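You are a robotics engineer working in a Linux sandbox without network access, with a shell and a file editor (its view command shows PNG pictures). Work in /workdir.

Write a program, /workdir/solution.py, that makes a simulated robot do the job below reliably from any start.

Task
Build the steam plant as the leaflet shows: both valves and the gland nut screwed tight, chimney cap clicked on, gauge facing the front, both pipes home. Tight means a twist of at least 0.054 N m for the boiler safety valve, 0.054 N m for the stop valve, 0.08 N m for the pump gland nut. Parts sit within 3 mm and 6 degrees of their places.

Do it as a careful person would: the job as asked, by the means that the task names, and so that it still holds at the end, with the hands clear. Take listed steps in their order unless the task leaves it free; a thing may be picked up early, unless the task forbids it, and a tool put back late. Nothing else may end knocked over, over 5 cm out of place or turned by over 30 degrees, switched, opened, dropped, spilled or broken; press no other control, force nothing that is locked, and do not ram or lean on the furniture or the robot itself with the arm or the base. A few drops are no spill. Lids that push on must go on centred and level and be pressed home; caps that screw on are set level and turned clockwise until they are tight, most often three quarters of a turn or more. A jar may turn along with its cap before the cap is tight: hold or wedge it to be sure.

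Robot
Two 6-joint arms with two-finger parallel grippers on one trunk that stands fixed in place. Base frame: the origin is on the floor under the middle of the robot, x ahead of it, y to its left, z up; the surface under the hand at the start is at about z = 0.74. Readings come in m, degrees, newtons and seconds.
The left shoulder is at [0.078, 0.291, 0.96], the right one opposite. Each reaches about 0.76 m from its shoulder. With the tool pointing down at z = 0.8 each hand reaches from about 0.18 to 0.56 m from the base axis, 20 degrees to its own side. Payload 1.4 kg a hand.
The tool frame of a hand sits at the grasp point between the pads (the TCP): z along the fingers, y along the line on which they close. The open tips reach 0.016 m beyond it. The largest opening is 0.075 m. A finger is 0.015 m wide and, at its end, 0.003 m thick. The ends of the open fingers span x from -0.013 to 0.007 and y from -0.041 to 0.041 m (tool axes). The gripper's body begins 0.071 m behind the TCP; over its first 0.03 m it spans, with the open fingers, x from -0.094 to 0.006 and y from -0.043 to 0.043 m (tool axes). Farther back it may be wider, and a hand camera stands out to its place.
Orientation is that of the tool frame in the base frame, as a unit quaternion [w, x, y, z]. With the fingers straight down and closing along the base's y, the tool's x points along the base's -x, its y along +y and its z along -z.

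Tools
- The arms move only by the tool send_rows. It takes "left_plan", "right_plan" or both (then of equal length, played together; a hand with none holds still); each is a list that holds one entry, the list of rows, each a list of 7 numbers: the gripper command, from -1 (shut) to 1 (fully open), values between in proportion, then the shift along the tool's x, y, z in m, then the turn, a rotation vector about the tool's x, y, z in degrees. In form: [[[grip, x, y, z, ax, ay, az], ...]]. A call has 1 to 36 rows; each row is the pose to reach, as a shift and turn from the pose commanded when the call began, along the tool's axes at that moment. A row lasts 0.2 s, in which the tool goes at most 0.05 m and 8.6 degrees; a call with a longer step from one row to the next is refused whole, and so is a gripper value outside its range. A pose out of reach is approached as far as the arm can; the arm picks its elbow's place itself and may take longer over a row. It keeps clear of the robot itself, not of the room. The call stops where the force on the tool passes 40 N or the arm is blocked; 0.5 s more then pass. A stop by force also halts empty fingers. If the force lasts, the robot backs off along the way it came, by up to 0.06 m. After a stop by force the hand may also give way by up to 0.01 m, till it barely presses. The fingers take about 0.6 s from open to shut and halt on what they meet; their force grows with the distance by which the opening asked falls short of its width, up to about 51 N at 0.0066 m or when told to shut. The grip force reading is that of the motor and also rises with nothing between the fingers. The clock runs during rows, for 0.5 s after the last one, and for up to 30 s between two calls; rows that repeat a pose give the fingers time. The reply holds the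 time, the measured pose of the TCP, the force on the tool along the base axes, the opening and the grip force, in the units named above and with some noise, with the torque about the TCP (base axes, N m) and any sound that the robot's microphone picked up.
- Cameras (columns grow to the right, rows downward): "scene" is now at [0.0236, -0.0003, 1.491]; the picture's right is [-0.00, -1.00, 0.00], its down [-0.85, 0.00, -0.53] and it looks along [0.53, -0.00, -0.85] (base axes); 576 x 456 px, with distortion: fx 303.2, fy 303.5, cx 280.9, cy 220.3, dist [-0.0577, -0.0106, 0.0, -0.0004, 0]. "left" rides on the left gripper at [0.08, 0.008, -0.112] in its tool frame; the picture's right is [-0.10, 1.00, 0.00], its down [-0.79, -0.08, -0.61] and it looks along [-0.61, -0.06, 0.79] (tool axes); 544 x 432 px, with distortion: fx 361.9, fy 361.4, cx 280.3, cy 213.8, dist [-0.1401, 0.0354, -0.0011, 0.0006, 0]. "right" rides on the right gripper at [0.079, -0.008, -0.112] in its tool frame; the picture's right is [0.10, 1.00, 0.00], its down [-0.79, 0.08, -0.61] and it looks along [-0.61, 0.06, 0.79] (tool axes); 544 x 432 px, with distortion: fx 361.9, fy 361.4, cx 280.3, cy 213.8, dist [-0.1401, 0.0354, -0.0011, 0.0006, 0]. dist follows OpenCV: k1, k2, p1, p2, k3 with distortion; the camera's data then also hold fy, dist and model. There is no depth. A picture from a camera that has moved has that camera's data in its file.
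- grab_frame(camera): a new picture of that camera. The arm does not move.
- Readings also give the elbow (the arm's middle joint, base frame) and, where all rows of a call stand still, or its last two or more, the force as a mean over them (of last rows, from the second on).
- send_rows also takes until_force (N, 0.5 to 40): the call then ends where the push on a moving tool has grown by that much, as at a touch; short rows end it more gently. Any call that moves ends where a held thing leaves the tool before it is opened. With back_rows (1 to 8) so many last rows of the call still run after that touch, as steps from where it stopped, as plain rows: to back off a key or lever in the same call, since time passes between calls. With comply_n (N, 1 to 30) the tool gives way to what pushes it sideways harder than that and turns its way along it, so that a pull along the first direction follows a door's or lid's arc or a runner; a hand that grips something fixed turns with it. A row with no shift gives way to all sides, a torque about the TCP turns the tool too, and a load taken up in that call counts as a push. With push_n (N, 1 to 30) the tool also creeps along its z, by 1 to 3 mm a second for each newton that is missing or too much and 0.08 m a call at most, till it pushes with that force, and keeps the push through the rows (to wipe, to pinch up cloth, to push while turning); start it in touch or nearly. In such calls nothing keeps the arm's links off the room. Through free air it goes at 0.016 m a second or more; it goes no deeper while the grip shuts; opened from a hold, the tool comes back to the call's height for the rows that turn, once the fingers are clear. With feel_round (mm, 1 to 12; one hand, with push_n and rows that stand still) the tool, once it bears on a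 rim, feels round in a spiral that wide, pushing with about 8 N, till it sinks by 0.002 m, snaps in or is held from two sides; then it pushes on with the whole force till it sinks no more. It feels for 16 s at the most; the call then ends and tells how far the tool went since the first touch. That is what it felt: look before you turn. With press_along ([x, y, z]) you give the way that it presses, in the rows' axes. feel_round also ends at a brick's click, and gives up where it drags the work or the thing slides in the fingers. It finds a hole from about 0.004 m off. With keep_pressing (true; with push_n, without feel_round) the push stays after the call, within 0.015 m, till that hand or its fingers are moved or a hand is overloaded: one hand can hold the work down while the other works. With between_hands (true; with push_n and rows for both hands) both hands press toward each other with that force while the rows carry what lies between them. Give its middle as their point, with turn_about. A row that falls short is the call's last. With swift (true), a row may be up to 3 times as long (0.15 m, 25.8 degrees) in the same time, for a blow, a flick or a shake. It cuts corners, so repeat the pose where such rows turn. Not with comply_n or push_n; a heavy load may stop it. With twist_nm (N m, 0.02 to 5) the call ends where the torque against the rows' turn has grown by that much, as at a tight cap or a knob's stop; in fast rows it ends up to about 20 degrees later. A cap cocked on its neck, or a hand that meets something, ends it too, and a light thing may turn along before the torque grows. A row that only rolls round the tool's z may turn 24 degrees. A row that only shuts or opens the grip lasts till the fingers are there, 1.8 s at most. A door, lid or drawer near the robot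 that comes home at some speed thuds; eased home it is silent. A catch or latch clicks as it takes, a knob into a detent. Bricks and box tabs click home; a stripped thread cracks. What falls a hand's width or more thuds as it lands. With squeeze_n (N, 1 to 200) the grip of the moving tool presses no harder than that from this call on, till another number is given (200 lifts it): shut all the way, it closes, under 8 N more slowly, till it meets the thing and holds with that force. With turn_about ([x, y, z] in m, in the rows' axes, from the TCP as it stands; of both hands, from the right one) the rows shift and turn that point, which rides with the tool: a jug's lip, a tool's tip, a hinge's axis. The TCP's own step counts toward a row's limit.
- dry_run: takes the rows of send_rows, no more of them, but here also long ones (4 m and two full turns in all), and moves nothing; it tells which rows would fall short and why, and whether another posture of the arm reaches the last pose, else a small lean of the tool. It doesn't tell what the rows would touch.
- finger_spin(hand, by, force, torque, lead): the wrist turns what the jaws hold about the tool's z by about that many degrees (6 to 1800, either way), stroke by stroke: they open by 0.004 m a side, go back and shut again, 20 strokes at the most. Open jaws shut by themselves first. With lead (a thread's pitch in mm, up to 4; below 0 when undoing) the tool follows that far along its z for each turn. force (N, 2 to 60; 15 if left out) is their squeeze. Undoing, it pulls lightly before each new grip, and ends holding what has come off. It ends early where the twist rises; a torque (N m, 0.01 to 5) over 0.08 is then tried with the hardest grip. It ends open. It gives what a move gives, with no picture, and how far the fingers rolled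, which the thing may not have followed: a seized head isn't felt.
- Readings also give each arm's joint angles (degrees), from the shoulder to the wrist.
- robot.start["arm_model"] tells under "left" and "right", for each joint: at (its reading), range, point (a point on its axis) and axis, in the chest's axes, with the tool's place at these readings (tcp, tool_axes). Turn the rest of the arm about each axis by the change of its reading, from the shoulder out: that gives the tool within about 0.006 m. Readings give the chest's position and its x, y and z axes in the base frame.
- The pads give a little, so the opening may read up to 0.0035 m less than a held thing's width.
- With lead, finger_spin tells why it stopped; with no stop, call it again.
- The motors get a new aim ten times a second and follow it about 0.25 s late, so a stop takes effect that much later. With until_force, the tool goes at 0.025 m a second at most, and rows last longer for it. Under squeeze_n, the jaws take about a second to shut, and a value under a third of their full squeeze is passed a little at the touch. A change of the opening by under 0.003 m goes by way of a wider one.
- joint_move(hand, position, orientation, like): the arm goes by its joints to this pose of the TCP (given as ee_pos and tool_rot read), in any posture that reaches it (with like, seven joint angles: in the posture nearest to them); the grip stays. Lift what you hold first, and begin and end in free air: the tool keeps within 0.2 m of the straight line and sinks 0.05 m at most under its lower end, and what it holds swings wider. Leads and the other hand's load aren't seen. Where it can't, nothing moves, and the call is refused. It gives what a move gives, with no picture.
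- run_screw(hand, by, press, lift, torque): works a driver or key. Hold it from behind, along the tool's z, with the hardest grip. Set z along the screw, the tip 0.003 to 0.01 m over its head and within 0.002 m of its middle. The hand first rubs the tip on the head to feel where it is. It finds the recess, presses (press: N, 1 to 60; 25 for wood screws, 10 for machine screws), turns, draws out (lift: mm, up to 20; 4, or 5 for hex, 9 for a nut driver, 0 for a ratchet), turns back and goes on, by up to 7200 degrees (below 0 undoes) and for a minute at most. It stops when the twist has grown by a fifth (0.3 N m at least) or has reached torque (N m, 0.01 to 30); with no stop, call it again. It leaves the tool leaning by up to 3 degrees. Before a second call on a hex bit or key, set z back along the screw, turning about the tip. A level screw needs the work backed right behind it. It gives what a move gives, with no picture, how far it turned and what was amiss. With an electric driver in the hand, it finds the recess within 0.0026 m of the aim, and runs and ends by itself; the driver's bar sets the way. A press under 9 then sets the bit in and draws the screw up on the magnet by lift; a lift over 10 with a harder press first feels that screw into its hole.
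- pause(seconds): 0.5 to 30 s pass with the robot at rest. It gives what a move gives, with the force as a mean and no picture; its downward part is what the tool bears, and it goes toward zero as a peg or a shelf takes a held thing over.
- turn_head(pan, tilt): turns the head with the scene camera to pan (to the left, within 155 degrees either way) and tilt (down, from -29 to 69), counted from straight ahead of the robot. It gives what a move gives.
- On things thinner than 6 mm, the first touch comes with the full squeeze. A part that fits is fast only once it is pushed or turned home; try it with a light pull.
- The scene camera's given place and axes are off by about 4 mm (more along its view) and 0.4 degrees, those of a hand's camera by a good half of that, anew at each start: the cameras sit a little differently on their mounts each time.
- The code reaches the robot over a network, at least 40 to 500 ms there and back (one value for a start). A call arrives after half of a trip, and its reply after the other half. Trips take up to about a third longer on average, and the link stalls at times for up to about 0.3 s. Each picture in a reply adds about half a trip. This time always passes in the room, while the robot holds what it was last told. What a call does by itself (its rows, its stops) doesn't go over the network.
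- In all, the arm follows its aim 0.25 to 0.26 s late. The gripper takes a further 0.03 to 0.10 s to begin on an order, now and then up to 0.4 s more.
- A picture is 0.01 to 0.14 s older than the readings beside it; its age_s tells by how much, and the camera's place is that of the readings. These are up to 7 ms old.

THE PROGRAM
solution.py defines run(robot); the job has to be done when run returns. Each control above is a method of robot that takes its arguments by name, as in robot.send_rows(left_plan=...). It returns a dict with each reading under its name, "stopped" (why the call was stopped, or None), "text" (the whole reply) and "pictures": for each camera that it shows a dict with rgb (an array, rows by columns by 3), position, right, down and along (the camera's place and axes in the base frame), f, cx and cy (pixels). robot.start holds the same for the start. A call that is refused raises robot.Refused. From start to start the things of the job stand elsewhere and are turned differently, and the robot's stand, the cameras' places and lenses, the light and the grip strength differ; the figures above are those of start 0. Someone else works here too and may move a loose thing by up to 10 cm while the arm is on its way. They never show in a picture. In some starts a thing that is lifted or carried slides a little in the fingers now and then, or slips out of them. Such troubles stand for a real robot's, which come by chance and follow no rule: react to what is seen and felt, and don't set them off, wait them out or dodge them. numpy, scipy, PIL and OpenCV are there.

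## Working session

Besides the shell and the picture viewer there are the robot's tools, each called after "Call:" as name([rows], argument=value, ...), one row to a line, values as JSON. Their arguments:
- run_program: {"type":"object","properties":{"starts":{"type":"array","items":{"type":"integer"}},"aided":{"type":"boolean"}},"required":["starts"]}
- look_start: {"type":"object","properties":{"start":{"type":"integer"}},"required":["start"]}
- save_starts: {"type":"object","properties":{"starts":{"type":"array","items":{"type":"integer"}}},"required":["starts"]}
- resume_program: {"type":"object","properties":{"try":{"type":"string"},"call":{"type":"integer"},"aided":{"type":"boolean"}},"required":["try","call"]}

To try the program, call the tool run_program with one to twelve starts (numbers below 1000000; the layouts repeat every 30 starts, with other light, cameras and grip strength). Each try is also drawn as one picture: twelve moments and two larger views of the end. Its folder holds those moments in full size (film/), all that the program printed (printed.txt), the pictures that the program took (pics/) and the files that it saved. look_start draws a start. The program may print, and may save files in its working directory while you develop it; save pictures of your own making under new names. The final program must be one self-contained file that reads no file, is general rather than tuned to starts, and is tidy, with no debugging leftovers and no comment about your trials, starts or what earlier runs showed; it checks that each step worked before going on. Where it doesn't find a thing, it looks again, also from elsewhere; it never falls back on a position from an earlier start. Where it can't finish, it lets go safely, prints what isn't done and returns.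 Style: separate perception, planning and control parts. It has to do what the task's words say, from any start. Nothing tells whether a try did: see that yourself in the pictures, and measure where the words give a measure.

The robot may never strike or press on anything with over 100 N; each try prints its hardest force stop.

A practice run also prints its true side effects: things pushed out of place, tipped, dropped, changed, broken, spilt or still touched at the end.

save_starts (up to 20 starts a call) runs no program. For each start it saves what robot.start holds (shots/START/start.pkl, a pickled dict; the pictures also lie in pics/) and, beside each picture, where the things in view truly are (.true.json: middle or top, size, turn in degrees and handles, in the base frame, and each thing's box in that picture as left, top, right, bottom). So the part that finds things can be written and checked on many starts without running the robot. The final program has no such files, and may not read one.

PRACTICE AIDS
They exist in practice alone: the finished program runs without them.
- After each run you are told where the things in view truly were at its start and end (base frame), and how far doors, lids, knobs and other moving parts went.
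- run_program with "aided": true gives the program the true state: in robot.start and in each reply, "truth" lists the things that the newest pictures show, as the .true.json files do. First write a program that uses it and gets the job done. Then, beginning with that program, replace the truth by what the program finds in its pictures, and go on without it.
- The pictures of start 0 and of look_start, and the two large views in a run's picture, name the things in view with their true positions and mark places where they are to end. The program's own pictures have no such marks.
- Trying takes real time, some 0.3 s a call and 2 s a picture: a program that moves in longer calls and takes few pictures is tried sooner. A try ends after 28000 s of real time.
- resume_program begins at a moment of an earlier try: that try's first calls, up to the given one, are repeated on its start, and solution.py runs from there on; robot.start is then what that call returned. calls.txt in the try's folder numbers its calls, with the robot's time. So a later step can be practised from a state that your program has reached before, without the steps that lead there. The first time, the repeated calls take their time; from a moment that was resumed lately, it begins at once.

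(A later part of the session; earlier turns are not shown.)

```bash
cd /workdir && cat src/42_pilot.py src/50_job.py
```

```text
# =============================================================================
# Control: moving about and looking
# =============================================================================

# Poses of the left tool (x, y, z, heading, pitch); the right one mirrors them.
PARK = (0.22, 0.5, 1.02, 50, 10)
SURVEY = [(0.25, 0.36, 0.98, 15, -5), (0.24, 0.12, 0.97, -45, -5), (0.30, 0.20, 1.0, -20, 12),
          (0.44, 0.14, 0.98, -30, 22), (0.40, 0.17, 0.97, 50, 12), (0.46, 0.38, 1.0, 10, 22),
          (0.37, 0.50, 0.97, -65, 10)]
WORK_AREA = (0.2, -0.62), (0.86, 0.7)
SEARCH_ORDER = ("boiler", "firebox", "tank", "pump", "wide pipe", "narrow pipe", "lid", "chimney", "ram",
                "gauge", "burner", "strainer", "cap", "gland nut", "stop valve", "safety valve")
LEAST_SIGHT, FAIR_SIGHT = 0.42, 0.66
WIDE_WAYS, NARROW_WAYS = ((1, 0), (0.55, 0), (1, 60)), ((0.55, 200), (0.28, 400))
HOLD_SHIFT, HOLD_TURN = np.array([1.5, 0.8, 1.5]) * MM, np.array([1.5, 3, 2]) * DEG
SEAT_SHIFT, SEAT_TURN = 2.3 * MM, 4 * DEG


def posture(hand, spot):
    x, y, z, yaw, pitch = spot
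    sign = 1 if hand.side == "left" else -1
    return hand.model.solve(pose(tool_rotation(sign * yaw * DEG, pitch * DEG), (x, sign * y, z)))


def is_same(one, other):
    return one.name == other.name and np.linalg.norm(one.middle - other.middle) < 15 * MM


class Pilot:
    """Takes the arms from place to place, clear of the scene and of each other."""

    def __init__(self, rig, scene):
        self.rig, self.scene = rig, scene

    def space(self):
        return Space(self.scene, [hand.load for hand in self.rig.hands])

    def try_go(self, hand, goal, opening=None, ways=WIDE_WAYS):
        other, space = self.rig.other(hand), self.space()
        if arm_gap(hand.model, goal, other.model, other.angles) < ARM_GAP / 2:
            return False
        for berth, detours in ways:
            path = plan_path(space, hand.model, hand.angles, goal, hand.cloud(opening),
                             other.model, other.angles, berth, detours)
            if path is not None:
                with contextlib.suppress(Blocked):
                    hand.travel(path, np.sqrt(berth) * (0.7 if hand.load else 1.0), opening)
                    return True
                break
        return False

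    def go(self, hand, goal, opening=None):
        """Gets to a posture, if need be by a narrow way. Returns whether the other arm had to be parked."""
        if self.try_go(hand, goal, opening):
            return False
        other = self.rig.other(hand)
        self.try_go(other, posture(other, PARK))
        if not self.try_go(hand, goal, opening, WIDE_WAYS + NARROW_WAYS):
            raise Trouble(f"no clear path for the {hand.side} arm")
        return True

    def make_room(self, hand, tools):
        """Parks the other arm if it is near any of the poses that a hand is about to take."""
        other = self.rig.other(hand)
        if arm_gap(hand.model, hand.model.solve(tools), other.model, other.angles).min() < 1.5 * ARM_GAP:
            self.park(other)

    def park(self, hand):
        self.go(hand, posture(hand, PARK))

    def post(self, hand, marks, hiding, other_path=(), eyes=(), slope=30 * DEG):
        """Brings a hand to where its camera shows the marks. Returns whether it got there."""
        other = self.rig.other(hand)
        goal = plan_view(self.space(), hand, marks, hiding, other.model, [other.angles, *other_path],
                         eyes, slope)
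        return goal is not None and self.try_go(hand, goal, WIDEST)


class Watcher:
    """Takes the pictures that keep the scene true."""

    def __init__(self, pilot):
        self.pilot, self.rig, self.scene = pilot, pilot.rig, pilot.scene
        self.doubted = []

    def look(self, hand):
        view = hand.look()
        if self.scene.register(view):
            hand.anchor(view)
        return view

    def survey(self):
        """Pictures of the whole table, from both hands and the head."""
        views = []
        for hand in self.rig.hands:
            for spot in SURVEY:
                if self.pilot.try_go(hand, posture(hand, spot), 0):
                    views.append(self.look(hand))
            self.pilot.park(hand)
        for pan in (20, -20):
            views.append(self.rig.overview(pan, 50))
            self.scene.register(views[-1])
        return views

    def find_parts(self, names, views, area=WORK_AREA):
        for name in names:
            self.scene.parts.pop(name, None)
        finder = Finder(self.scene, views, *area)
        phantoms = [one for one, other in itertools.combinations(self.doubted, 2)
                    if one.name in names and is_same(one, other)]
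        for body in [*self.scene.parts.values(), *phantoms]:
            finder.exclude(body)
        for name in sorted(names, key=SEARCH_ORDER.index):
            body = finder.find(KINDS[name])
            if body:
                self.scene.parts[name] = body
                finder.exclude(body)

    def refit(self, body, views):
        """Fits a part that stands on the plant to pictures, and rates it."""
        body.loosen_about(body.local[:3, 3], information(2.5 * MM, 4 * DEG))
        outlines, _ = fit([(view, body) for view in views], [body],
                          [other for other in self.scene.bodies() if other.name != body.name])
        body.quality = edge_support(outlines.values())

    def sight(self, hand, body, earlier=()):
        """Refits a resting part in a new picture, which is returned. A poor fit is doubted once."""
        view = self.look(hand)
        views, is_loose = [view, *earlier], not self.scene.near_seat(body)
        if is_loose:
            found = Judge(self.scene, views).follow(body)
            body.local, body.quality = found.local, found.quality
        else:
            self.refit(body, views)
        is_new = is_loose and not any(is_same(body, other) for other in self.doubted)
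        if body.quality < (FAIR_SIGHT if is_new else LEAST_SIGHT):
            self.doubted.append(copy.copy(body))
            raise Lost(f"the {body.name} is not where it was")
        return view

    def find_in_hand(self, body, views, slack):
        """Fits a held part to pictures; unless it looks right, tries how it may have slid, swung or spun."""
        expected, down = body.local, -views[0].tool.world[2, :3] * [1, 0, 1]
        places = [shift(*(drop * MM * down)) @ turn(Y_AXIS, swing * DEG, (0, 0, 8 * MM)) @ expected
                  for drop in (0, 4, 8, 12, 17) for swing in (0, 12, -12, 25, -25)]
        if KINDS[body.name].symmetry != ROUND:
            places += [expected @ turn(UP, spin * DEG) for spin in (13, -13)]
        trials = []
        for place in places:
            body.local, scale = place, 2 if trials else slack
            body.loosen_about(np.zeros(3), information(scale * HOLD_SHIFT, scale * HOLD_TURN))
            outlines, _ = fit([(view, body) for view in views], [body], self.scene.bodies(), (6, 4, 2, 1))
            support, count = edge_support(outlines.values()), sum(map(len, outlines.values()))
            trials.append(((support - 0.4) * count + (0 if trials else 10 + 0.06 * count / slack),
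                           body.local, body.prior, body.info))
            if len(trials) == 1 and support > 0.55 + 0.08 * slack:
                break
        _, body.local, body.prior, body.info = max(trials, key=lambda trial: trial[0])

    def measure(self, hand, observer, base=None, slack=1.0):
        """Fits the hand's load, the hand and the part's base to pictures from the hands."""
        body, views = hand.load, [self.look(eye) for eye in (hand, observer) if eye]
        body.parent = views[0].tool
        self.find_in_hand(body, views, slack)
        free = [body, *views]
        if base in self.scene.seated:
            free.append(base.loosen(information(0.5 * MM, 0.5 * DEG), KINDS[base.name].seat_pose))
        pairs = [(view, body) for view in views] + [p for view in views for p in self.scene.landmarks(view)]
        outlines, _ = fit(pairs, free, self.scene.bodies(), (1.5, 1, 0.7))
        hand.anchor(views[0])
        body.parent = hand.frame
        body.quality = edge_support(outlines[view, body] for view in views)
        return views

    def shows_seated(self, kind, views):
        """Whether pictures show a part on its seat. It is left at the pose that they show."""
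        body = self.scene.parts[kind.name]
        trials = [Body(kind.name, kind.shape, place)
                  for place in (self.scene.seat_like(kind, body.world), body.world)]
        for trial in trials:
            self.refit(trial, views)
        best = trials[trials[1].quality > trials[0].quality + 0.03]
        self.scene.detach(body)
        body.local, body.quality = best.local, best.quality
        miss = twist_between(self.scene.seat_like(kind, body.world), body.world)
        return (body.quality > LEAST_SIGHT and np.linalg.norm(miss[:3]) < SEAT_SHIFT
                and np.linalg.norm(miss[3:]) < SEAT_TURN)

    def close_ups(self, kind):
        """Pictures of a part's seat from two sides."""
        marks = carry(self.scene.seat_of(kind), thinned(kind.shape.skin, 8 * MM))
        marks = marks[marks[:, 2] > marks[:, 2].max() - 15 * MM] if kind.well else marks
        hiding, views = self.scene.bodies([self.scene.parts.get(kind.name)]), []
        for hand in self.rig.hands * 2:
            if len(views) < 2 and self.pilot.post(hand, marks, hiding, eyes=[view.world[:3, 3] for view in views],
                                                  slope=(70 if kind.well else 35) * DEG):
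                views.append(self.look(hand))
        return views

    def look_around(self, spot):
        """Pictures of the table around a spot, from both hands and the head."""
        around = np.arange(12) * np.pi / 6
        marks = np.c_[spot[:2] + 0.1 * np.c_[np.cos(around), np.sin(around)], np.full(12, BOARD_TOP + 0.02)]
        views = []
        for hand in sorted(self.rig.hands, key=lambda hand: -hand.model.base[1, 3] * spot[1])[::-1]:
            for slope in 75 * DEG, 45 * DEG:
                eyes = [view.world[:3, 3] for view in views]
                if self.pilot.post(hand, marks, self.scene.seated, eyes=eyes, slope=slope):
                    views.append(self.look(hand))
            self.pilot.park(hand)
        views.append(self.rig.overview(heading(spot) / DEG, 50))
        self.scene.register(views[-1])
        return views

    def find_again(self, kind):
        """Looks for a part around where it last was, then on its seat, then all over the table."""
        name, parts = kind.name, self.scene.parts
        last, views = parts.get(name), []
        if last:
            spot = last.middle
            views = self.look_around(spot)
            self.find_parts([name], views, (spot[:2] - 0.16, spot[:2] + 0.16))
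        quality = parts[name].quality if name in parts else 0
        if last and self.scene.near_seat(last) and quality < 0.8:
            parts[name] = last
            if self.shows_seated(kind, self.close_ups(kind)) and self.scene.is_fast(kind):
                self.scene.attach(kind)
            if self.scene.is_seated(kind) or last.quality > max(quality, LEAST_QUALITY):
                return
        if quality < SURE_QUALITY or parts[name] is last:
            self.find_parts([name], self.survey() + views)
        if name not in parts:
            self.doubted = []
            raise Lost(f"the {name} is nowhere to be seen")

# =============================================================================
# The job
# =============================================================================

MOST_LEGS, MOST_DEAD_ENDS = 14, 3


def first_look(rig):
    """Parks the arms out of the head's sight and finds the board."""
    for hand in rig.hands:
        hand.find_mount()
        hand.travel([posture(hand, PARK)], opening=0)
    for pan, tilt in (0, 54), (10, 46), (-10, 62):
        scene = Scene.from_overview(rig.overview(pan, tilt))
        if scene:
            return scene
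    raise Trouble("the bedplate was not found")


@contextlib.contextmanager
def tolerated():
    """Reports trouble in a step that the job can go on without."""
    try:
        yield
    except Trouble as trouble:
        print(f"trouble: {trouble}")


class Builder:
    """Fits the parts in the leaflet's order, and gets over what goes wrong on the way."""

    def __init__(self, rig):
        self.rig, self.scene = rig, first_look(rig)
        self.pilot = Pilot(rig, self.scene)
        self.watcher = Watcher(self.pilot)

    def router(self, kind, barred=()):
        return Router(self.scene, self.rig.hands, kind, barred)

    def carry_out(self, kind, leg, barred):
        """Makes a transfer. If it fails, the hand draws back and the grasp is barred."""
        transfer = Transfer(self.watcher, kind, leg)
        try:
            transfer.run()
        except Trouble as trouble:
            if transfer.attempted is not None:
                barred.append((leg.hand, transfer.attempted))
            with tolerated():
                transfer.abandon(isinstance(trouble, Lost))
            raise

    def lay_down(self):
        """Empties the hands onto the board."""
        for body in [hand.load for hand in self.rig.hands if hand.load]:
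            kind, barred = KINDS[body.name], []
            for _ in range(3):
                leg = body.parent and self.router(kind, barred).way_down(body)
                with tolerated():
                    if leg:
                        self.carry_out(kind, leg, barred)

    def stage(self, kind):
        """Moves a part aside early if the plant will stand in the way when its turn comes."""
        body, future = self.scene.parts.get(kind.name), self.scene.foreseen(kind)
        late = body and Router(future, self.rig.hands, kind).first_leg(future.parts[kind.name])
        if body and (not late or late.cost > 3 * TRANSFER_COST):
            early = self.router(kind).first_leg(body, future)
            if early and (not late or early.cost < late.cost - 1.5):
                with tolerated():
                    self.carry_out(kind, early, [])
                self.lay_down()

    def next_leg(self, kind, barred, lost):
        if lost:
            self.lay_down()
            self.watcher.find_again(kind)
        if self.scene.is_seated(kind):
            return None
        leg = self.router(kind, barred).first_leg(self.scene.parts[kind.name])
        if leg is None:
            raise Lost(f"there is no way to take the {kind.name} to its seat")
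        return leg

    def fit(self, kind):
        """Brings one part to its seat, in as many transfers as it takes."""
        barred, lost, dead_ends = [], kind.name not in self.scene.parts, 0
        for _ in range(MOST_LEGS):
            leg = None
            try:
                leg = self.next_leg(kind, barred, lost)
                lost = False
                if leg:
                    self.carry_out(kind, leg, barred)
            except Trouble as trouble:
                print(f"trouble: {trouble}")
                lost, dead_ends = lost or isinstance(trouble, (Lost, Unseen)), dead_ends + (leg is None)
            if self.scene.is_seated(kind):
                return
            if dead_ends == MOST_DEAD_ENDS:
                break
        raise Trouble(f"the {kind.name} could not be fitted")

    def prepare(self):
        self.watcher.find_parts(list(KINDS), self.watcher.survey())
        for kind in KINDS.values():
            self.stage(kind)

    def build(self):
        self.prepare()
        for kind in KINDS.values():
            self.fit(kind)

    def finish(self):
        """Lets go, draws the arms back and returns the names of the parts that are not fitted."""
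        self.lay_down()
        for hand in self.rig.hands:
            with tolerated():
                self.pilot.park(hand)
        return [name for name, kind in KINDS.items() if not self.scene.is_seated(kind)]


def run(robot):
    missing = list(KINDS)
    with tolerated():
        builder = Builder(Rig(robot))
        with tolerated():
            builder.build()
        missing = builder.finish()
    print(f"not fitted: {', '.join(missing)}" if missing else "the steam plant is built")
```

```bash
cd /workdir && cat src/44_skills.py
```

```text
# =============================================================================
# Control: picking, placing and fastening
# =============================================================================

STIR_ROWS, STIR_RADIUS, STIR_SWING, STIR_FORCE = 20, 1.5 * MM, 3.5 * DEG, 2.5
SLIDE_FORCE = 1.2
STROKE_TURNS = np.arange(96, -97, -8) * DEG
SCREW_GAP, GAP_DOUBT, THREAD_LEAD = 0.8 * MM, 0.6 * MM, MM / (2 * np.pi)
SAFE_SLIP, OVERTURN = 5 * MM, 500 * DEG
RUNNING_SQUEEZE, TIGHT_SQUEEZE, IDLE_TWIST = 14, 28, 0.05


def stand_off(space, hand, near, cloud):
    """The pose from which a pose near a grasp is best approached, and to which the hand draws back."""
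    options = [shift(z=up) @ near @ shift(z=-back)
               for up, back in ((0, 0.06), (0.03, 0.03), (0.06, 0), (0, 0.03), (0.03, 0), (0, 0.01))]

    def worth(option):
        angles = hand.model.solve(option)
        return (min(space.room(straight(near, option), cloud).min(), 0.01)
                + min(space.forearm_gap(hand.model, angles), 0) - (hand.model.leeway(angles) < DEG))

    return max(options, key=worth)


def differ(one, other, distance, angle):
    twist = twist_between(one, other)
    return np.linalg.norm(twist[:3]) > distance or np.linalg.norm(twist[3:]) > angle


def stirred(poses, point, radius, swing):
    """The poses with a circling and a swinging about the upright through a point laid over them."""
    rows = np.arange(len(poses))
    fade = np.minimum(rows[::-1] / 3, 1)
    circle = radius * fade * np.exp(2j * np.pi * rows / 9)
    yaws = swing * fade * np.sin(np.pi * rows / 2)
    return np.array([shift(step.real, step.imag) @ turn(UP, yaw, carry(tool, point)) @ tool
                     for step, yaw, tool in zip(circle, yaws, poses)])


class Transfer:
    """Carries out one leg of a part's route."""

    def __init__(self, watcher, kind, leg):
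        self.watcher, self.pilot, self.scene = watcher, watcher.pilot, watcher.scene
        self.kind, self.leg, self.hand, self.station = kind, leg, leg.hand, leg.station
        self.body = self.scene.parts[kind.name]
        self.entry = self.station.entry
        self.rim = kind.rim if self.station.final else self.entry
        self.thread, self.shy = np.array([kind.thread, kind.shy]) * MM * self.station.final
        self.observer, self.is_at, self.is_in = None, None, False
        self.attempted = self.body.world @ leg.pick

    def run(self):
        captive = self.scene.is_captive(self.body)
        if captive:
            self.resume()
        else:
            if not self.hand.load:
                self.pick()
            self.bring()
        self.insert() if self.entry else self.press(1.0)
        self.is_in = True
        if self.thread:
            self.screw(captive)
        if self.shy:
            self.hand.move(self.goal(self.shy))
            self.hand.settle(self.goal(self.shy), MM, self.foot)
        if self.station.final:
            self.scene.fastened.add(self.kind.name)
        self.release()
        if self.station.final:
            self.confirm()

    def abandon(self, lost):
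        """Takes the hand out after a mishap: up with its load, or else open and back."""
        hand = self.hand
        if hand.load and not (lost or self.is_in or hand.is_empty):
            rise = self.rim + HOVER - self.offset[2]
            if rise > 3 * MM and np.hypot(*self.offset[:2]) < 30 * MM:
                hand.head_for(shift(z=rise) @ hand.pose)
        elif hand.load or self.is_at:
            self.release()

    # Where things are

    def respin(self, place, like):
        return spun_like(place, like) if self.kind.symmetry == ROUND else place

    @property
    def target(self):
        place = self.station.place
        return self.scene.seat_like(self.kind, place) if self.station.final else place

    def goal(self, height=0.0):
        """The tool's pose that holds the part at a height over its station."""
        return shift(z=height) @ self.target @ inverse(self.body.local)

    def swung(self, angle, height):
        """The tool's pose in the planned grasp, swung about the part's axis."""
        return shift(z=height) @ self.target @ turn(UP, angle) @ self.leg.put

    @property
    def foot(self):
        return self.body.local[:3, 3]

    @property
    def offset(self):
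        """How high the part is over its station, and how far aside where it enters."""
        miss = (self.body.world - self.target)[:3]
        return miss[:, 3] + max(self.entry - miss[2, 3], 0) * miss[:, 2] * [1, 1, 0]

    def is_sunk(self):
        return -3 * MM < self.offset[2] < self.entry - 2.2 * MM and np.hypot(*self.offset[:2]) < 4.5 * MM

    def check_hold(self):
        if self.hand.is_empty:
            raise Lost(f"the {self.body.name} has left the jaws")

    def measure(self, slack):
        """Finds out how the part lies in the jaws; deep in a well, only where the hand is."""
        self.check_hold()
        if self.station.final and self.kind.well and self.offset[2] < self.kind.well * MM / 2:
            self.watcher.look(self.hand)
            return
        base = self.scene.base_of(self.kind) if self.station.final else None
        self.watcher.measure(self.hand, self.observer, base, slack if self.observer else slack / 2)
        self.body.local = self.respin(self.body.local, inverse(self.leg.put))
        if self.body.quality < 0.35 and not self.is_sunk():
            raise Unseen(f"the {self.body.name} is not seen in the hand")
        if not self.is_in and differ(self.leg.put, inverse(self.body.local), 6 * MM, 10 * DEG):
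            self.attempted = None
            raise Trouble(f"the {self.body.name} has shifted in the jaws")

    # The steps

    def take_hold(self, grip, planned):
        """Closes the jaws on the part, which was planned to be at a pose, looking at it on the way."""
        hand, body = self.hand, self.body
        opening = open_for(self.leg.width, self.leg.origin.play)

        def grasp(back=0.0):
            return self.respin(body.local, planned) @ grip @ shift(z=-back)

        def sight(*earlier):
            view = self.watcher.sight(hand, body, earlier)
            if differ(planned @ grip, grasp(), 9 * MM, 8 * DEG):
                self.attempted = None
                raise Trouble(f"the {body.name} lies otherwise than planned")
            return view

        start = stand_off(self.pilot.space(), hand, grasp(BACK_OFF), hand.cloud(opening))
        self.pilot.make_room(hand, np.array([start, grasp(), shift(z=self.leg.origin.lift) @ grasp()]))
        self.pilot.go(hand, hand.model.solve(start), opening)
        first = sight()
        hand.move(grasp(BACK_OFF), 0.7)
        sight(first)
        self.is_at = self.leg.origin
        hand.move(grasp(BACK_OFF - 10 * MM))
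        hand.settle(grasp(BACK_OFF - 10 * MM), 2.5 * MM)
        hand.move(grasp(7 * MM))
        hand.move(grasp())
        hand.settle(grasp(), 1.2 * MM)
        held = inverse(hand.pose) @ body.local
        hand.grip(0)
        if not hand.holds(self.leg.width):
            raise Lost(f"the jaws missed the {body.name}")
        body.local, body.parent = self.respin(held, inverse(self.leg.put)), hand.frame
        hand.load, hand.load_width, hand.lead_samples = body, self.leg.width, 0

    def pick(self):
        self.take_hold(self.leg.pick, self.body.local)
        self.scene.fastened.discard(self.kind.name)
        lifted = shift(z=self.leg.origin.lift) @ self.hand.pose
        self.hand.head_for(lifted)
        if (lifted - self.hand.pose)[2, 3] > 5 * MM:
            self.hand.head_for(lifted)
        self.check_hold()

    def resume(self):
        """Takes hold of a part that has caught on its seat, to go on fastening it."""
        self.attempted = self.station.place @ self.leg.put
        self.take_hold(self.leg.put, self.target)
        self.is_at, self.is_in = self.station, True
        self.post_observer()
        self.measure(2)

    def post_observer(self):
        """Brings the other hand to where it sees the part go in, or else out of the way."""
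        hand, observer, hover = self.hand, self.pilot.rig.other(self.hand), self.goal(self.rim + HOVER)
        tools = [hover, self.goal(), self.goal() @ shift(z=-0.09), self.goal(0.06) @ shift(z=-BACK_OFF)]
        if self.thread:
            tools += [self.swung(angle, 0) for angle in self.stroke_range()[::3]]
        path = hand.model.solve(np.array(tools))
        marks = carry(shift(z=self.rim + 3 * MM) @ self.target, thinned(self.kind.shape.skin, 8 * MM))
        hiding = self.scene.bodies([self.body]) + arm_bodies(hand.model, path[0], hand.opening)
        if self.pilot.post(observer, marks, hiding, path, [carry(hover, hand.model.mount[:3, 3])]):
            self.observer = observer
        else:
            self.observer = None
            self.pilot.park(observer)

    def bring(self):
        """Carries the part to above its station, with the other hand watching."""
        self.attempted = self.station.place @ self.leg.put
        self.body.local = self.respin(self.body.local, inverse(self.leg.put))
        self.post_observer()
        self.check_hold()
        if self.pilot.go(self.hand, self.hand.model.solve(self.goal(self.rim + HOVER))) or not self.observer:
            self.post_observer()
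        self.is_at = self.station
        self.measure(2)

    def touch_down(self):
        hand, entry = self.hand, self.entry
        if self.offset[2] < entry + 2 * MM:
            hand.head_for(shift(z=entry + 6 * MM - self.offset[2]) @ hand.pose)
        if self.offset[2] > self.rim + 9 * MM > entry + 9 * MM:
            hand.move(self.goal(self.rim + 3 * MM))
        hand.move(self.goal(entry + 7 * MM))
        hand.move(self.goal(entry + 3 * MM))
        hand.settle(self.goal(entry + 2.5 * MM), 1.5 * MM, self.foot, tries=2)
        hand.bear(np.array([self.goal(entry - 1.5 * MM)] * 3), np.ones(3), self.foot)

    def stir(self, centre):
        """Rubs the part about on the rim of its station, so that it may find its way in."""
        poses = [shift(*centre) @ self.goal(min(self.offset[2], self.entry))] * STIR_ROWS
        self.hand.bear(stirred(poses, self.foot, STIR_RADIUS, STIR_SWING),
                       np.minimum(np.arange(STIR_ROWS) / 8, 1) * STIR_FORCE, self.foot)

    def press(self, force):
        """Slides the part down, presses it onto its station and eases off."""
        gentle, clicks = min(force, SLIDE_FORCE), self.pilot.rig.clicks
        heights = np.linspace(self.offset[2], self.shy, int(abs(self.offset[2] - self.shy) / (3 * MM)) + 3)
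        poses = np.array([self.goal(height) for height in np.r_[heights, np.full(7, self.shy)]])
        forces = np.r_[np.full(len(heights), gentle), np.linspace(gentle, force, 5), force, force]
        with contextlib.suppress(Blocked):
            self.hand.bear(stirred(poses, self.foot, MM, 1.5 * DEG) if self.entry else poses, forces, self.foot)
            if force > gentle:
                self.hand.bear(poses[-2:], [force / 2, gentle], self.foot)
        if self.kind.clicks and self.station.final and self.pilot.rig.clicks > clicks:
            self.scene.fastened.add(self.kind.name)

    def insert(self):
        """Works the part down into its station: till it clicks, is home, or rests on its thread."""
        kind, seating = self.kind, self.station.final and not self.shy
        force, centre, allowed = kind.press if seating else SLIDE_FORCE, np.zeros(3), 1.3 * MM
        for attempt in range(9):
            if not self.is_sunk():
                if attempt % 3 == 0 or np.hypot(*self.offset[:2]) > 4.5 * MM:
                    self.touch_down()
                    centre = np.zeros(3)
                self.stir(centre)
            pressing = self.is_sunk() and not self.thread
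            if pressing:
                self.press(force)
                if seating and kind.clicks and (self.scene.is_fast(kind) or force > 2 * kind.press):
                    return
                force += 0.4 * kind.press * (seating and kind.clicks)
            self.measure(0.4 if self.is_sunk() else 1)
            is_down = self.offset[2] < self.thread + self.shy + allowed and np.hypot(*self.offset[:2]) < 2.5 * MM
            if is_down and not (seating and kind.clicks):
                return
            allowed = min(allowed + 0.4 * MM * pressing, SEAT_SHIFT)
            centre = np.clip(centre - 0.7 * self.offset * [1, 1, 0], -4 * MM, 4 * MM)
        raise Trouble(f"the {self.body.name} does not go in")

    def stroke_range(self):
        """The turns about the part's axis, highest first, through which the hand can swing freely."""
        model, middle = self.hand.model, len(STROKE_TURNS) // 2
        tools = np.array([self.swung(angle, 0) for angle in STROKE_TURNS])
        room = self.pilot.space().room(tools, gripper_cloud(model, open_for(self.leg.width)))
        free = (model.leeway(model.solve(tools)) > 4 * DEG) & (room > 2 * MM)
        free |= (STROKE_TURNS <= 0) & (STROKE_TURNS > -self.station.stroke)
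        runs = np.cumsum(~free)
        return STROKE_TURNS[free & (runs == runs[middle])]

    def regrip(self, swing, start, gap, squeeze, look):
        """Opens the jaws, swings them back to the start of a stroke and shuts them on the part again."""
        hand = self.hand
        hand.relax()
        hand.grip(open_for(self.leg.width))
        angles = np.linspace(swing, start, int(abs(start - swing) / ROW_TURN) + 2)
        tools = np.array([self.swung(angle, gap) for angle in angles])
        hand.follow(hand.solve(tools), 1.0)
        if look:
            self.watcher.look(hand)
        hand.settle(tools[-1], 1.2 * MM, tries=3)
        hand.grip(0, squeeze)
        self.check_hold()
        self.body.local = self.respin(inverse(hand.pose) @ shift(z=gap) @ self.target, inverse(self.leg.put))

    def stroke(self, length, gap, force):
        """Turns the part clockwise and follows it down its thread, by gap at the most."""
        axis = self.body.world[:3, 3]
        poses = [shift(z=-min(angle * THREAD_LEAD, gap)) @ turn(UP, -angle, axis) @ self.hand.pose
                 for angle in np.linspace(0, length, int(length / ROW_TURN) + 2)[1:]]
        self.hand.bear(np.array(poses), np.full(len(poses), force), self.foot)

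    def screw(self, resumed):
        """Runs the part down in long strokes, then turns on in short ones till the jaws slip on it."""
        turns, short = self.stroke_range(), 2 * SAFE_SLIP / self.leg.width
        start, swing, needed = 0.0, None, IDLE_TWIST + 1.3 * self.kind.twist
        self.hand.grip(0, RUNNING_SQUEEZE)
        for attempt in range(3):
            gap, doubt = (min(self.offset[2], self.thread), GAP_DOUBT) if resumed else (self.thread, 0)
            twists = [0, 0, 0]
            while gap + doubt > -OVERTURN * THREAD_LEAD and np.median(twists[-3:]) < needed:
                length = np.clip((gap - doubt) / THREAD_LEAD, short, turns[0] - turns[-1])
                squeeze = RUNNING_SQUEEZE if length > short else TIGHT_SQUEEZE + 8 * attempt
                if swing is not None:
                    last, start = start, np.clip(length / 2, turns[-1] + length, turns[0])
                    self.regrip(swing, start, max(gap, 0), squeeze, abs(start - last) > 10 * DEG)
                length = min(length, start - turns[-1])
                self.stroke(length, max(gap, 0), 1.5 * (swing is None))
                twists.append(self.hand.twist * (squeeze > RUNNING_SQUEEZE))
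                gap, swing = gap - length * THREAD_LEAD, start - length
            self.hand.relax()
            self.measure(2)
            if self.offset[2] < SCREW_GAP and (np.median(twists[-3:]) > needed or attempt == 2):
                return
            resumed = True
        raise Trouble(f"the {self.body.name} does not screw down")

    def release(self):
        """Lets go and draws back: along the fingers, but straight up out of a well."""
        hand, body, play = self.hand, self.body, self.is_at.play if self.is_at else JAW_PLAY
        hand.relax()
        self.scene.detach(body)
        if self.is_in and self.station.final and self.kind.is_fastener:
            body.local = shift(z=np.clip(self.offset[2], 0, self.thread)) @ self.target
        hand.load, opening = None, open_for(self.leg.width, play)
        hand.grip(opening)
        if hand.opening < opening - 0.8 * MM:
            hand.grip(hand.opening - MM)
        back, up = hand.pose @ shift(z=-BACK_OFF), shift(z=BACK_OFF) @ hand.pose
        hand.head_for(up if play < JAW_PLAY or hand.reaches(up) > hand.reaches(back) else back)
        self.is_at = None
        hand.head_for(stand_off(Space(self.scene, [body]), hand, hand.pose, hand.cloud()), 0.7)

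    def confirm(self):
        watcher, kind = self.watcher, self.kind
        views = [watcher.look(eye) for eye in (self.hand, self.observer) if eye]
        if not (watcher.shows_seated(kind, views) or watcher.shows_seated(kind, views + watcher.close_ups(kind))):
            raise (Trouble if self.body.quality > LEAST_SIGHT else Lost)(f"the {kind.name} is not on its seat")
        self.scene.attach(kind)
```

```bash
cd /workdir && cat src/32_space.py src/34_route.py
```

```text
# =============================================================================
# Planning: free space and paths
# =============================================================================

CELL = 1.5 * MM
MAP_LOW, MAP_SIZE = np.array([0.15, -0.75]), np.array([620, 1040])
MARGINS = np.array([0, 1, 2, 4, 8, 14]) * CELL
TRANSIT_MARGIN, CRUISE = MARGINS[-1], 0.1
FINGERS = {side: finger_shape(side) for side in (1, -1)}
SLIDERS = {side: slider_shape(side) for side in (1, -1)}
PALM, CAMERA = palm_shape(), camera_shape()
LINK_RADII = np.array([70, 70, 70, 55, 58, 58, 58, 65]) * MM
GRIPPER_BALLS = np.array([(-44, 0, -166, 68), (-44, 0, -125, 45), (-70, 30, -78, 36), (-70, -30, -78, 36),
                          (-15, 30, -78, 42), (-15, -30, -78, 42), (-25, 0, -35, 45), (0, 0, -5, 38),
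                          (40, 0, -118, 15), (87, 0, -121, 22)]) * MM
FOREARM_BALLS = slice(4, 9)
ARM_GAP, STAND_GAP = 30 * MM, 8 * MM


def thinned(points, step):
    return points[np.unique(np.floor(points / step), axis=0, return_index=True)[1]]


def padded(shape):
    return thinned(shape.skin + 4 * MM * shape.skin_normal, 14 * MM)


FINGER_CLOUD = np.vstack([FINGERS[1].hull, thinned(FINGERS[1].edges[FINGERS[1].edges[:, 2] > -0.01, :3], 2.5 * MM),
                          thinned(FINGERS[1].skin[FINGERS[1].skin[:, 2] > -0.02], 6 * MM),
                          thinned(FINGERS[1].skin[FINGERS[1].skin[:, 2] <= -0.02], 10 * MM)])
PALM_CLOUD, CAMERA_CLOUD, SLIDER_CLOUD = padded(PALM), padded(CAMERA), padded(SLIDERS[1])


def gripper_cloud(model, opening):
    """Points on the gripper and its camera, in the tool frame."""
    half = np.vstack([FINGER_CLOUD, SLIDER_CLOUD[SLIDER_CLOUD[:, 1] > 0]]) + Y_AXIS * opening / 2
    return np.vstack([half, half * [1, -1, 1], PALM_CLOUD, carry(model.mount, CAMERA_CLOUD)])


def gripper_balls(tools):
    return GRIPPER_BALLS[:, :3] @ np.swapaxes(tools[..., :3, :3], -1, -2) + tools[..., None, :3, 3]


def arm_balls(model, angles):
    """Centres and radii of balls that enclose an arm."""
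    tool, places, _ = model.chain(angles)
    links = [places[..., i, :] * (1 - share) + places[..., i + 1, :] * share
             for i in (1, 2) for share in (0.25, 0.5, 0.75, 1)]
    return np.concatenate([np.stack(links, -2), gripper_balls(tool)], -2), np.r_[LINK_RADII, GRIPPER_BALLS[:, 3]]


def stand_gap(model, tools):
    """The least distance between a gripper and the robot's stand: its plate and the arm's column."""
    x, y, z = np.moveaxis(gripper_balls(tools) - model.base[:3, 3], -1, 0)
    plate = np.hypot((x - 0.1).clip(0), (z + 0.098).clip(0))
    column = np.sqrt(x ** 2 + y ** 2 + (z + 0.035).clip(0) ** 2) - 0.085
    return (np.minimum(plate, column) - GRIPPER_BALLS[:, 3]).min(-1)


def arm_gap(model, angles, other_model, other_angles):
    """The least distance between two arms."""
    (ours, our_radii), (theirs, their_radii) = arm_balls(model, angles), arm_balls(other_model, other_angles)
    apart = np.linalg.norm(ours[..., None, :] - theirs, axis=-1)
    return (apart - our_radii[:, None] - their_radii).min((-1, -2))


class Space:
    """Height maps of the things on the table, grown by each of the margins."""

    def __init__(self, scene, without=(), also=()):
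        self.things = [scene.leaflet, *scene.holders, *also]
        self.things += [body for body in scene.parts.values() if body not in without]
        pins = BEDPLATE.skin[BEDPLATE.skin[:, 2] > 8 * MM]
        points = np.vstack([carry(body.world, body.shape.skin) for body in self.things]
                           + [carry(scene.bedplate.world, pins)])
        self.tall = cKDTree(thinned(points[points[:, 2] > BOARD_TOP + 40 * MM], 6 * MM))
        heights = np.zeros(MAP_SIZE, np.float32)
        np.maximum.at(heights.reshape(-1), self.cells(points), points[:, 2])
        self.maps = []
        for step in np.round(np.diff(MARGINS) / CELL).astype(int):
            disc = cv2.getStructuringElement(cv2.MORPH_ELLIPSE, (2 * step + 1,) * 2)
            heights = cv2.dilate(heights, disc) + np.float32(step * CELL)
            self.maps.append(heights.reshape(-1))
        grid = np.stack(np.meshgrid(*map(np.arange, MAP_SIZE // 2), indexing="ij"), -1) * 2 * CELL
        floor = cv2.dilate(np.float32(scene.ground(grid + MAP_LOW + CELL)), np.ones((3, 3)))
        self.floor = np.kron(floor, np.ones((2, 2), np.float32)).reshape(-1)

    @staticmethod
    def cells(points):
        row, column = (np.int32((points[..., i] - MAP_LOW[i]) / CELL).clip(0, MAP_SIZE[i] - 1) for i in (0, 1))
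        return row * MAP_SIZE[1] + column

    def measure(self, poses, cloud):
        """For each pose of a point cloud, the margin it keeps from things and its height over the floor."""
        margins, heights = [np.zeros(0)], [np.zeros(0)]
        for first in range(0, len(poses), 300):
            batch = np.float32(poses[first:first + 300])
            points = np.float32(cloud) @ np.swapaxes(batch[:, :3, :3], 1, 2) + batch[:, None, :3, 3]
            cells, z = self.cells(points).reshape(-1), points[..., 2].reshape(-1)
            level, near = np.full(len(batch), len(self.maps)), np.arange(len(z))
            for i in reversed(range(len(self.maps))):
                near = near[z[near] < self.maps[i][cells[near]]]
                level[near // len(cloud)] = i
            margins.append(MARGINS[level])
            heights.append((z - self.floor[cells]).reshape(len(batch), -1).min(1))
        return np.concatenate(margins), np.concatenate(heights)

    def room(self, poses, cloud):
        return np.minimum(*self.measure(poses, cloud))

    def forearm_gap(self, model, angles):
        """The least distance between an arm's forearm or wrist and the tall things."""
        centres, radii = arm_balls(model, angles)
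        apart = self.tall.query(centres[..., FOREARM_BALLS, :], distance_upper_bound=0.12)[0]
        return (apart - radii[FOREARM_BALLS]).min(-1)


def fine_path(corners, step=1.5 * DEG):
    return np.vstack([corners[0]] + [np.linspace(a, b, int(abs(b - a).max() / step) + 2)[1:]
                                     for a, b in zip(corners, corners[1:])])


def plan_path(space, model, start, goal, cloud, other_model, other_angles, berth, detours):
    """Joint angles that lead from start to goal clear of things and of the other arm, or None.

    The margins grow with the distance from either end, up to the share berth of the usual ones."""
    ends = np.array([start, goal])
    end_tools = model.tool(ends)
    end_room, end_height = (value - MM for value in space.measure(end_tools, cloud))
    end_height = np.minimum(end_height, 0.7 * berth * end_height)
    least_gap = min(ARM_GAP, arm_gap(model, ends, other_model, other_angles).min() - 5 * MM)
    least_stand_gap = min(STAND_GAP, stand_gap(model, end_tools).min() - 3 * MM)
    least_forearm_gap = min(10 * MM, space.forearm_gap(model, ends).min() - 3 * MM)

    def clear(corners):
        path = fine_path(corners)
        tools = model.tool(path)
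        apart = tools[:, None, :3, 3] - end_tools[:, :3, 3]
        away = np.linalg.norm(apart, axis=2) + 0.1 * abs(path[:, None] - ends).max(2) - 0.02
        aside = np.linalg.norm(apart[..., :2], axis=2) - 0.04
        room, height = space.measure(tools, cloud)
        return ((room >= berth * (end_room + 0.2 * away.clip(0)).min(1).clip(max=TRANSIT_MARGIN - MM)).all()
                and (height > (end_height + 0.6 * berth * aside.clip(0)).min(1).clip(max=berth * CRUISE)).all()
                and stand_gap(model, tools).min() > least_stand_gap
                and space.forearm_gap(model, path).min() > least_forearm_gap
                and arm_gap(model, path, other_model, other_angles).min() > least_gap)

    def raised(angles, tool):
        """The arm lifted straight up, or by its shoulder, and drawn in by its elbow."""
        options = [model.solve(shift(z=up) @ tool) for up in (0.03, 0.07, 0.12)]
        options += [angles + np.array([0, -up - pull, pull, -0.3 * pull, 0, 0]) * DEG
                    for up, pull in ((5, 0), (10, 0), (18, 0), (28, 0), (8, 15), (15, 25), (25, 30))]
        return [via for via in options if model.leeway(via) > DEG and clear([angles, via])] + [angles]

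    def allowed(via):
        x, _, z = model.tool(via)[:3, 3]
        return model.leeway(via) > DEG and x > 0.2 and z < 1.15

    trees = [[[end, via] for via in raised(end, tool)] for end, tool in zip(ends, end_tools)]
    return connect(trees, clear, allowed, detours)


def connect(trees, clear, allowed, detours):
    """Joins two trees of branches by a clear line, growing them at random till there is one."""
    def length(pair):
        return abs(np.diff(pair[0] + pair[1][::-1], axis=0)[:, :4]).max(1).sum()

    for out, back in sorted(itertools.product(*trees), key=length):
        if clear([out[-1], back[-1]]):
            return fine_path(out + back[::-1])
    rng = np.random.default_rng(0)
    for side in (0, 1) * detours:
        branch = trees[side][rng.integers(len(trees[side]))]
        via = branch[-1] + rng.normal([0, -8, 3, 0, 0, 0], 15) * DEG
        if allowed(via) and clear([branch[-1], via]):
            trees[side].append(branch + [via])
            nearest = min(trees[1 - side], key=lambda other: abs(other[-1] - via)[:4].sum())
            if clear([via, nearest[-1]]):
                return fine_path((branch + [via] + nearest[::-1])[::-1 if side else 1])
    return None

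# =============================================================================
# Planning: grasps, and routes from grasp to grasp
# =============================================================================

WIDEST = 75 * MM
JAW_PLAY = 6 * MM
SHALLOWEST = 13
BACK_OFF = 30 * MM
HOVER = 14 * MM
SPINS, PITCHES = np.arange(0, 360, 15), np.arange(-180, 180, 10)
ROOM_COST = (np.inf, 3.0, 1.2, 0.4, 0.1, 0.0)
TRANSFER_COST, BARRED_COST, BRUSH_COST = 3.0, 5.0, 6.0
FIRST_STROKE = 45 * DEG


def open_for(width, play=JAW_PLAY):
    return np.minimum(width + 2 * play, WIDEST)


def levelled(place):
    """A round part's pose, spun about its axis till its y is level."""
    return place @ turn(UP, heading(place[2, :2]))


class Grasps:
    """The tool's poses on a part. Those of one family hold it alike, as it is round."""

    def __init__(self, kind):
        poses, rows, families = [], [], {}
        skin = thinned(kind.shape.skin, 3 * MM)
        for grip in kind.grips:
            frame = pose(basis(grip.axis), np.array(grip.at) * MM)
            depths = np.linspace(grip.depth, SHALLOWEST, 3 if grip.depth < 9 else 2)
            for spin, pitch, depth in itertools.product(grip.spins or SPINS, PITCHES, depths):
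                tool = frame @ pose(tool_rotation(spin * DEG, pitch * DEG)) @ shift(-grip.front * MM, 0, -depth * MM)
                if self.fits(carry(inverse(tool), skin), grip.width * MM):
                    key = (id(grip), pitch, depth, spin * (kind.symmetry != ROUND))
                    poses.append(tool)
                    rows.append((grip.width * MM, grip.cost + 0.2 * (depth - grip.depth),
                                 families.setdefault(key, len(families))))
        self.poses, (self.width, self.cost, self.family) = np.array(poses), np.array(rows).T

    def add_held(self, kind, tool, width):
        """Adds the grasp in which a hand now holds the part, as a family of its own."""
        spins = SPINS * DEG if kind.symmetry == ROUND else [0]
        self.poses = np.vstack([self.poses, [turn(UP, spin) @ tool for spin in spins]])
        self.width, self.cost, self.family = (
            np.r_[column, np.full(len(spins), value)] for column, value in (
                (self.width, width), (self.cost, 3.0), (self.family, self.family.max() + 1)))

    @staticmethod
    def fits(points, width):
        """Whether the jaws close on the part and nothing else of it is in the gripper's way."""
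        x, y, z = points[:, 0] / MM, abs(points[:, 1]) / MM, points[:, 2] / MM
        back = np.interp(z, (-55, -13, 16), (-63, -31, -9))
        outer = open_for(width) / 2 / MM + np.interp(z, (-55, -13, 16), (26, 9, 5))
        finger = (z < 17.5) & (x > back) & (x < 9) & (y > width / 2 / MM + 1.2) & (y < outer)
        return not (finger | (z < -58) & (x < 12)).any()


@dataclass
class Station:
    """A pose where a part may be picked or put; it is entered from lift above."""
    place: np.ndarray
    lift: float = 15 * MM
    entry: float = 0.0
    cost: float = 0.0
    final: bool = False
    stroke: float = 0.0
    play: float = JAW_PLAY
    prices: np.ndarray = None
    checked: bool = False


@dataclass
class Leg:
    """One transfer: a hand, the tool's poses on the part at either end, and where the part goes."""
    hand: object
    pick: np.ndarray
    put: np.ndarray
    width: float
    origin: Station
    station: Station
    cost: float


def posture_cost(model, angles, tools):
    leeway = model.leeway(angles) / DEG
    cost = (2 * (1 - leeway / 16).clip(0) ** 2 + (angles[..., 4] / (55 * DEG)) ** 2
            + 0.5 * (angles[..., 5] / (100 * DEG)) ** 2)
    return np.where((leeway > 3) & (stand_gap(model, tools) > STAND_GAP), cost, np.inf)


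def room_cost(space, tools, cloud):
    margin, height = space.measure(tools, cloud)
    brushing = np.select([height > 0.8 * MM, height > -0.5 * MM], [0, BRUSH_COST], np.inf)
    return np.take(ROOM_COST, np.searchsorted(MARGINS, margin)) + brushing


class Router:
    """Finds the cheapest chain of transfers that takes a part to its seat."""

    def __init__(self, scene, hands, kind, barred=()):
        self.scene, self.hands, self.kind, self.barred = scene, hands, kind, barred
        self.grasps = Grasps(kind)

    def seats(self, scene):
        kind, shy = self.kind, self.kind.shy * MM
        return [Station(scene.seat_of(kind) @ shift(z=shy) @ twin, kind.rim - shy + HOVER, kind.entry * MM,
                        final=True, stroke=FIRST_STROKE * (kind.thread > 0), play=kind.play * MM)
                for twin in kind.twins]

    def stopovers(self, body, space):
        """Where the part could be put down to be gripped anew: free spots of the board, or its holder."""
        kind, scene = self.kind, self.scene
        rests = resting_poses(kind)
        stations, attitudes = [], turned_poses(kind, rests[0], 30 * DEG) * kind.stands
        if (body.world[2, 2] < 0.7 or body.parent and not kind.stands) and len(rests) > 1:
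            lying = [rest for rest in rests if abs(rest[2, 2]) < 0.7] or rests[1:]
            nearest = max(lying, key=lambda rest: rest[2, :3] @ body.world[2, :3])
            attitudes += turned_poses(kind, nearest, 30 * DEG)
        if kind.name in HOLDERS_ON_BOARD and not kind.stands:
            depth = (CUP if kind.name == "ram" else HOLDER).high[2] - 3 * MM
            headings = np.arange(0, 360, 180 if kind.symmetry == 2 else 15 if kind.symmetry else 360)
            stations += [Station(scene.in_holder(kind.name) @ turn(UP, angle * DEG), depth + HOVER,
                                 depth, cost=1.5) for angle in headings]
        if kind.stands and 0.9 < body.world[2, 2] < 0.99:
            axis = body.world[:3, 2]
            leaning = align(axis, unit(axis + 0.5 * UP)) @ body.world[:3, :3]
            leaning = pose(leaning, -UP * (kind.shape.hull @ leaning[2]).min())
            attitudes += [turn(UP, yaw) @ leaning for yaw in np.arange(0, 360, 30) * DEG]
        for spot, cost in self.free_spots(space):
            stations += [Station(shift(*spot) @ attitude, cost=cost + 2 * (attitude[2, 2] < 0.999))
                         for attitude in attitudes]
        return stations

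    def free_spots(self, space):
        reach = np.ptp(self.kind.shape.hull, axis=0)[:2 if self.kind.stands else 3].max() / 2
        grid = np.array(list(itertools.product(np.arange(-34, 35), np.arange(-14, 15), [0.9]))) * 0.01
        spots = carry(self.scene.board.world, grid)
        spots = spots[(self.scene.inset(spots, self.scene.board) > reach + 8 * MM)
                      & (self.scene.inset(spots, self.scene.bedplate) < -reach - 8 * MM)]
        things = np.vstack([carry(body.world, body.shape.skin[::4]) for body in space.things])
        free = cKDTree(things[:, :2]).query(spots[:, :2])[0] - reach
        chosen = []
        while free.max() > 12 * MM and len(chosen) < 14:
            best = np.argmax(free.clip(max=0.045) - 0.1 * spots[:, 0] * (free > 12 * MM) + (free > 12 * MM))
            chosen.append((spots[best], 30 * max(0.04 - free[best], 0)))
            free[np.linalg.norm(spots - spots[best], axis=1) < 0.07] = 0
        return chosen

    def price(self, station):
        """The cost of each grasp at a station for each hand, as far as the arm's reach decides."""
        tools = station.place @ self.grasps.poses
        lean = np.arccos(-tools[:, 2, 2].clip(-1, 1))
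        station.prices = np.full((len(self.hands), len(tools)), np.inf)
        for hand, prices in zip(self.hands, station.prices):
            index = np.flatnonzero((lean < 92 * DEG) & (tools[:, 2, 3] + 0.2 * tools[:, 2, 0] > 0.6))
            prices[index] = self.grasps.cost[index] / 2 + station.cost / 2 + (
                (lean[index] / (50 * DEG)) ** 2 * (1 if station.entry else 0.3))
            for moved in self.sweep(station, tools):
                index = index[np.isfinite(prices[index])]
                angles = hand.model.solve(moved[index], exact=False)
                prices[index] += posture_cost(hand.model, angles, moved[index]) / 3
        for hand, tool in self.barred:
            alike = ((tools[:, :3, :3] * tool[:3, :3]).sum((1, 2)) > 2.8) & (
                np.linalg.norm(tools[:, :3, 3] - tool[:3, 3], axis=1) < 25 * MM)
            station.prices[self.hands.index(hand), alike] += BARRED_COST

    @staticmethod
    def sweep(station, tools):
        poses = [tools, tools @ shift(z=-BACK_OFF), shift(z=station.lift) @ tools]
        if station.stroke:
            poses.append(turn(UP, -station.stroke, station.place[:3, 3]) @ tools)
        return poses

    def check(self, station, space):
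        """Adds to a station's prices what the things around it cost."""
        tools = station.place @ self.grasps.poses
        for (hand, prices), width in itertools.product(zip(self.hands, station.prices),
                                                       np.unique(self.grasps.width)):
            cloud = gripper_cloud(hand.model, open_for(width, station.play))
            worst = np.zeros(len(tools))
            for moved in self.sweep(station, tools)[::-1]:
                index = np.flatnonzero(np.isfinite(prices + worst) & (self.grasps.width == width))
                gap = space.forearm_gap(hand.model, hand.model.solve(moved[index], exact=False))
                cost = room_cost(space, moved[index], cloud) + np.where(gap > 0, gap < 10 * MM, np.inf)
                worst[index] = np.maximum(worst[index], cost)
            prices += worst
        station.checked = True

    def cheapest(self, stations, direct=True):
        """The cheapest chain from the first station to a seat, as (hand, family, station) steps."""
        order = np.argsort(self.grasps.family, kind="stable")
        starts = np.flatnonzero(np.diff(self.grasps.family[order], prepend=-1))
        prices = np.array([np.minimum.reduceat(station.prices[:, order], starts, axis=1).ravel()
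                           for station in stations])
        value = np.array([0 if station.final else np.inf for station in stations])
        for _ in range(4):
            onward = prices[1:] + value[1:, None] + TRANSFER_COST
            value = np.minimum(value, (prices + onward.min(0)).min(1))
        options = onward if direct else np.where(value[1:, None] > 0, onward, np.inf)
        cost, chain, here = (prices[0] + options.min(0)).min(), [], 0
        while np.isfinite(cost) and not stations[here].final and len(chain) < 4:
            choice = np.argmin(prices[here] + options.min(0))
            here, options = 1 + options[:, choice].argmin(), onward
            chain.append((*divmod(choice, len(starts)), stations[here]))
        return cost, chain

    def origin(self, body, space):
        """The station that a route starts from; a held part has only the grasp that it is in."""
        holder = next((hand for hand in self.hands if hand.load is body), None)
        if holder:
            self.grasps.add_held(self.kind, inverse(body.local), holder.load_width)
            held = np.outer([hand is holder for hand in self.hands], self.grasps.family == self.grasps.family[-1])
            return Station(body.world, prices=np.where(held, 0, np.inf))
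        if self.kind.symmetry == ROUND:
            body.local = levelled(body.local)
        for play in [self.kind.play * MM] if self.scene.near_seat(body) else [JAW_PLAY, 0.6 * JAW_PLAY]:
            station = Station(body.world, self.scene.lift_for(body), cost=2.0 * (play < JAW_PLAY), play=play)
            self.price(station)
            self.check(station, space)
            if station.prices.min() < BRUSH_COST:
                break
        return station

    def leg(self, origin, hand, family, station, cost=0.0):
        pick, put = (np.argmin(end.prices[hand] + np.where(self.grasps.family == family, 0, np.inf))
                     for end in (origin, station))
        return Leg(self.hands[hand], self.grasps.poses[pick], self.grasps.poses[put],
                   self.grasps.width[pick], origin, station, cost)

    def first_leg(self, body, future=None):
        """The first transfer of the cheapest route, or None if there is no route.

        With a future scene, the route leads to a stopover now and to the seat only then."""
        space = Space(self.scene, [body])
        stations = [self.origin(body, space)] + self.seats(future or self.scene)
        if future:
            space = Space(self.scene, [body], future.seated)
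        for station in stations[1:]:
            self.price(station)
            self.check(station, Space(future, [future.parts[body.name]]) if future else space)
        cost, chain = self.cheapest(stations, not future)
        if cost > 2.4 * TRANSFER_COST and not self.scene.is_captive(body):
            for station in self.stopovers(body, space):
                self.price(station)
                stations.append(station)
            cost, chain = self.cheapest(stations, not future)
            while any(not station.checked for _, _, station in chain):
                for _, _, station in chain:
                    if not station.checked:
                        self.check(station, space)
                cost, chain = self.cheapest(stations, not future)
        return self.leg(stations[0], *chain[0], cost) if chain else None

    def way_down(self, body):
        """The transfer that lays a held part on the board just as it is held, or None."""
        space, rot = Space(self.scene, [body]), body.world[:3, :3]
        origin, centred = self.origin(body, space), pose(rot, -rot @ body.shape.middle)
        stations = [Station(self.scene.set_down(body.shape, shift(*spot) @ turn(UP, yaw) @ centred), cost=cost)
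                    for spot, cost in self.free_spots(space) for yaw in np.arange(0, 360, 45) * DEG]
        for station in stations:
            self.price(station)
            station.prices += origin.prices
        while stations and np.isfinite((best := min(stations, key=lambda s: s.prices.min())).prices.min()):
            if best.checked:
                return self.leg(origin, best.prices.min(1).argmin(), self.grasps.family[-1], best)
            self.check(best, space)
        return None
```

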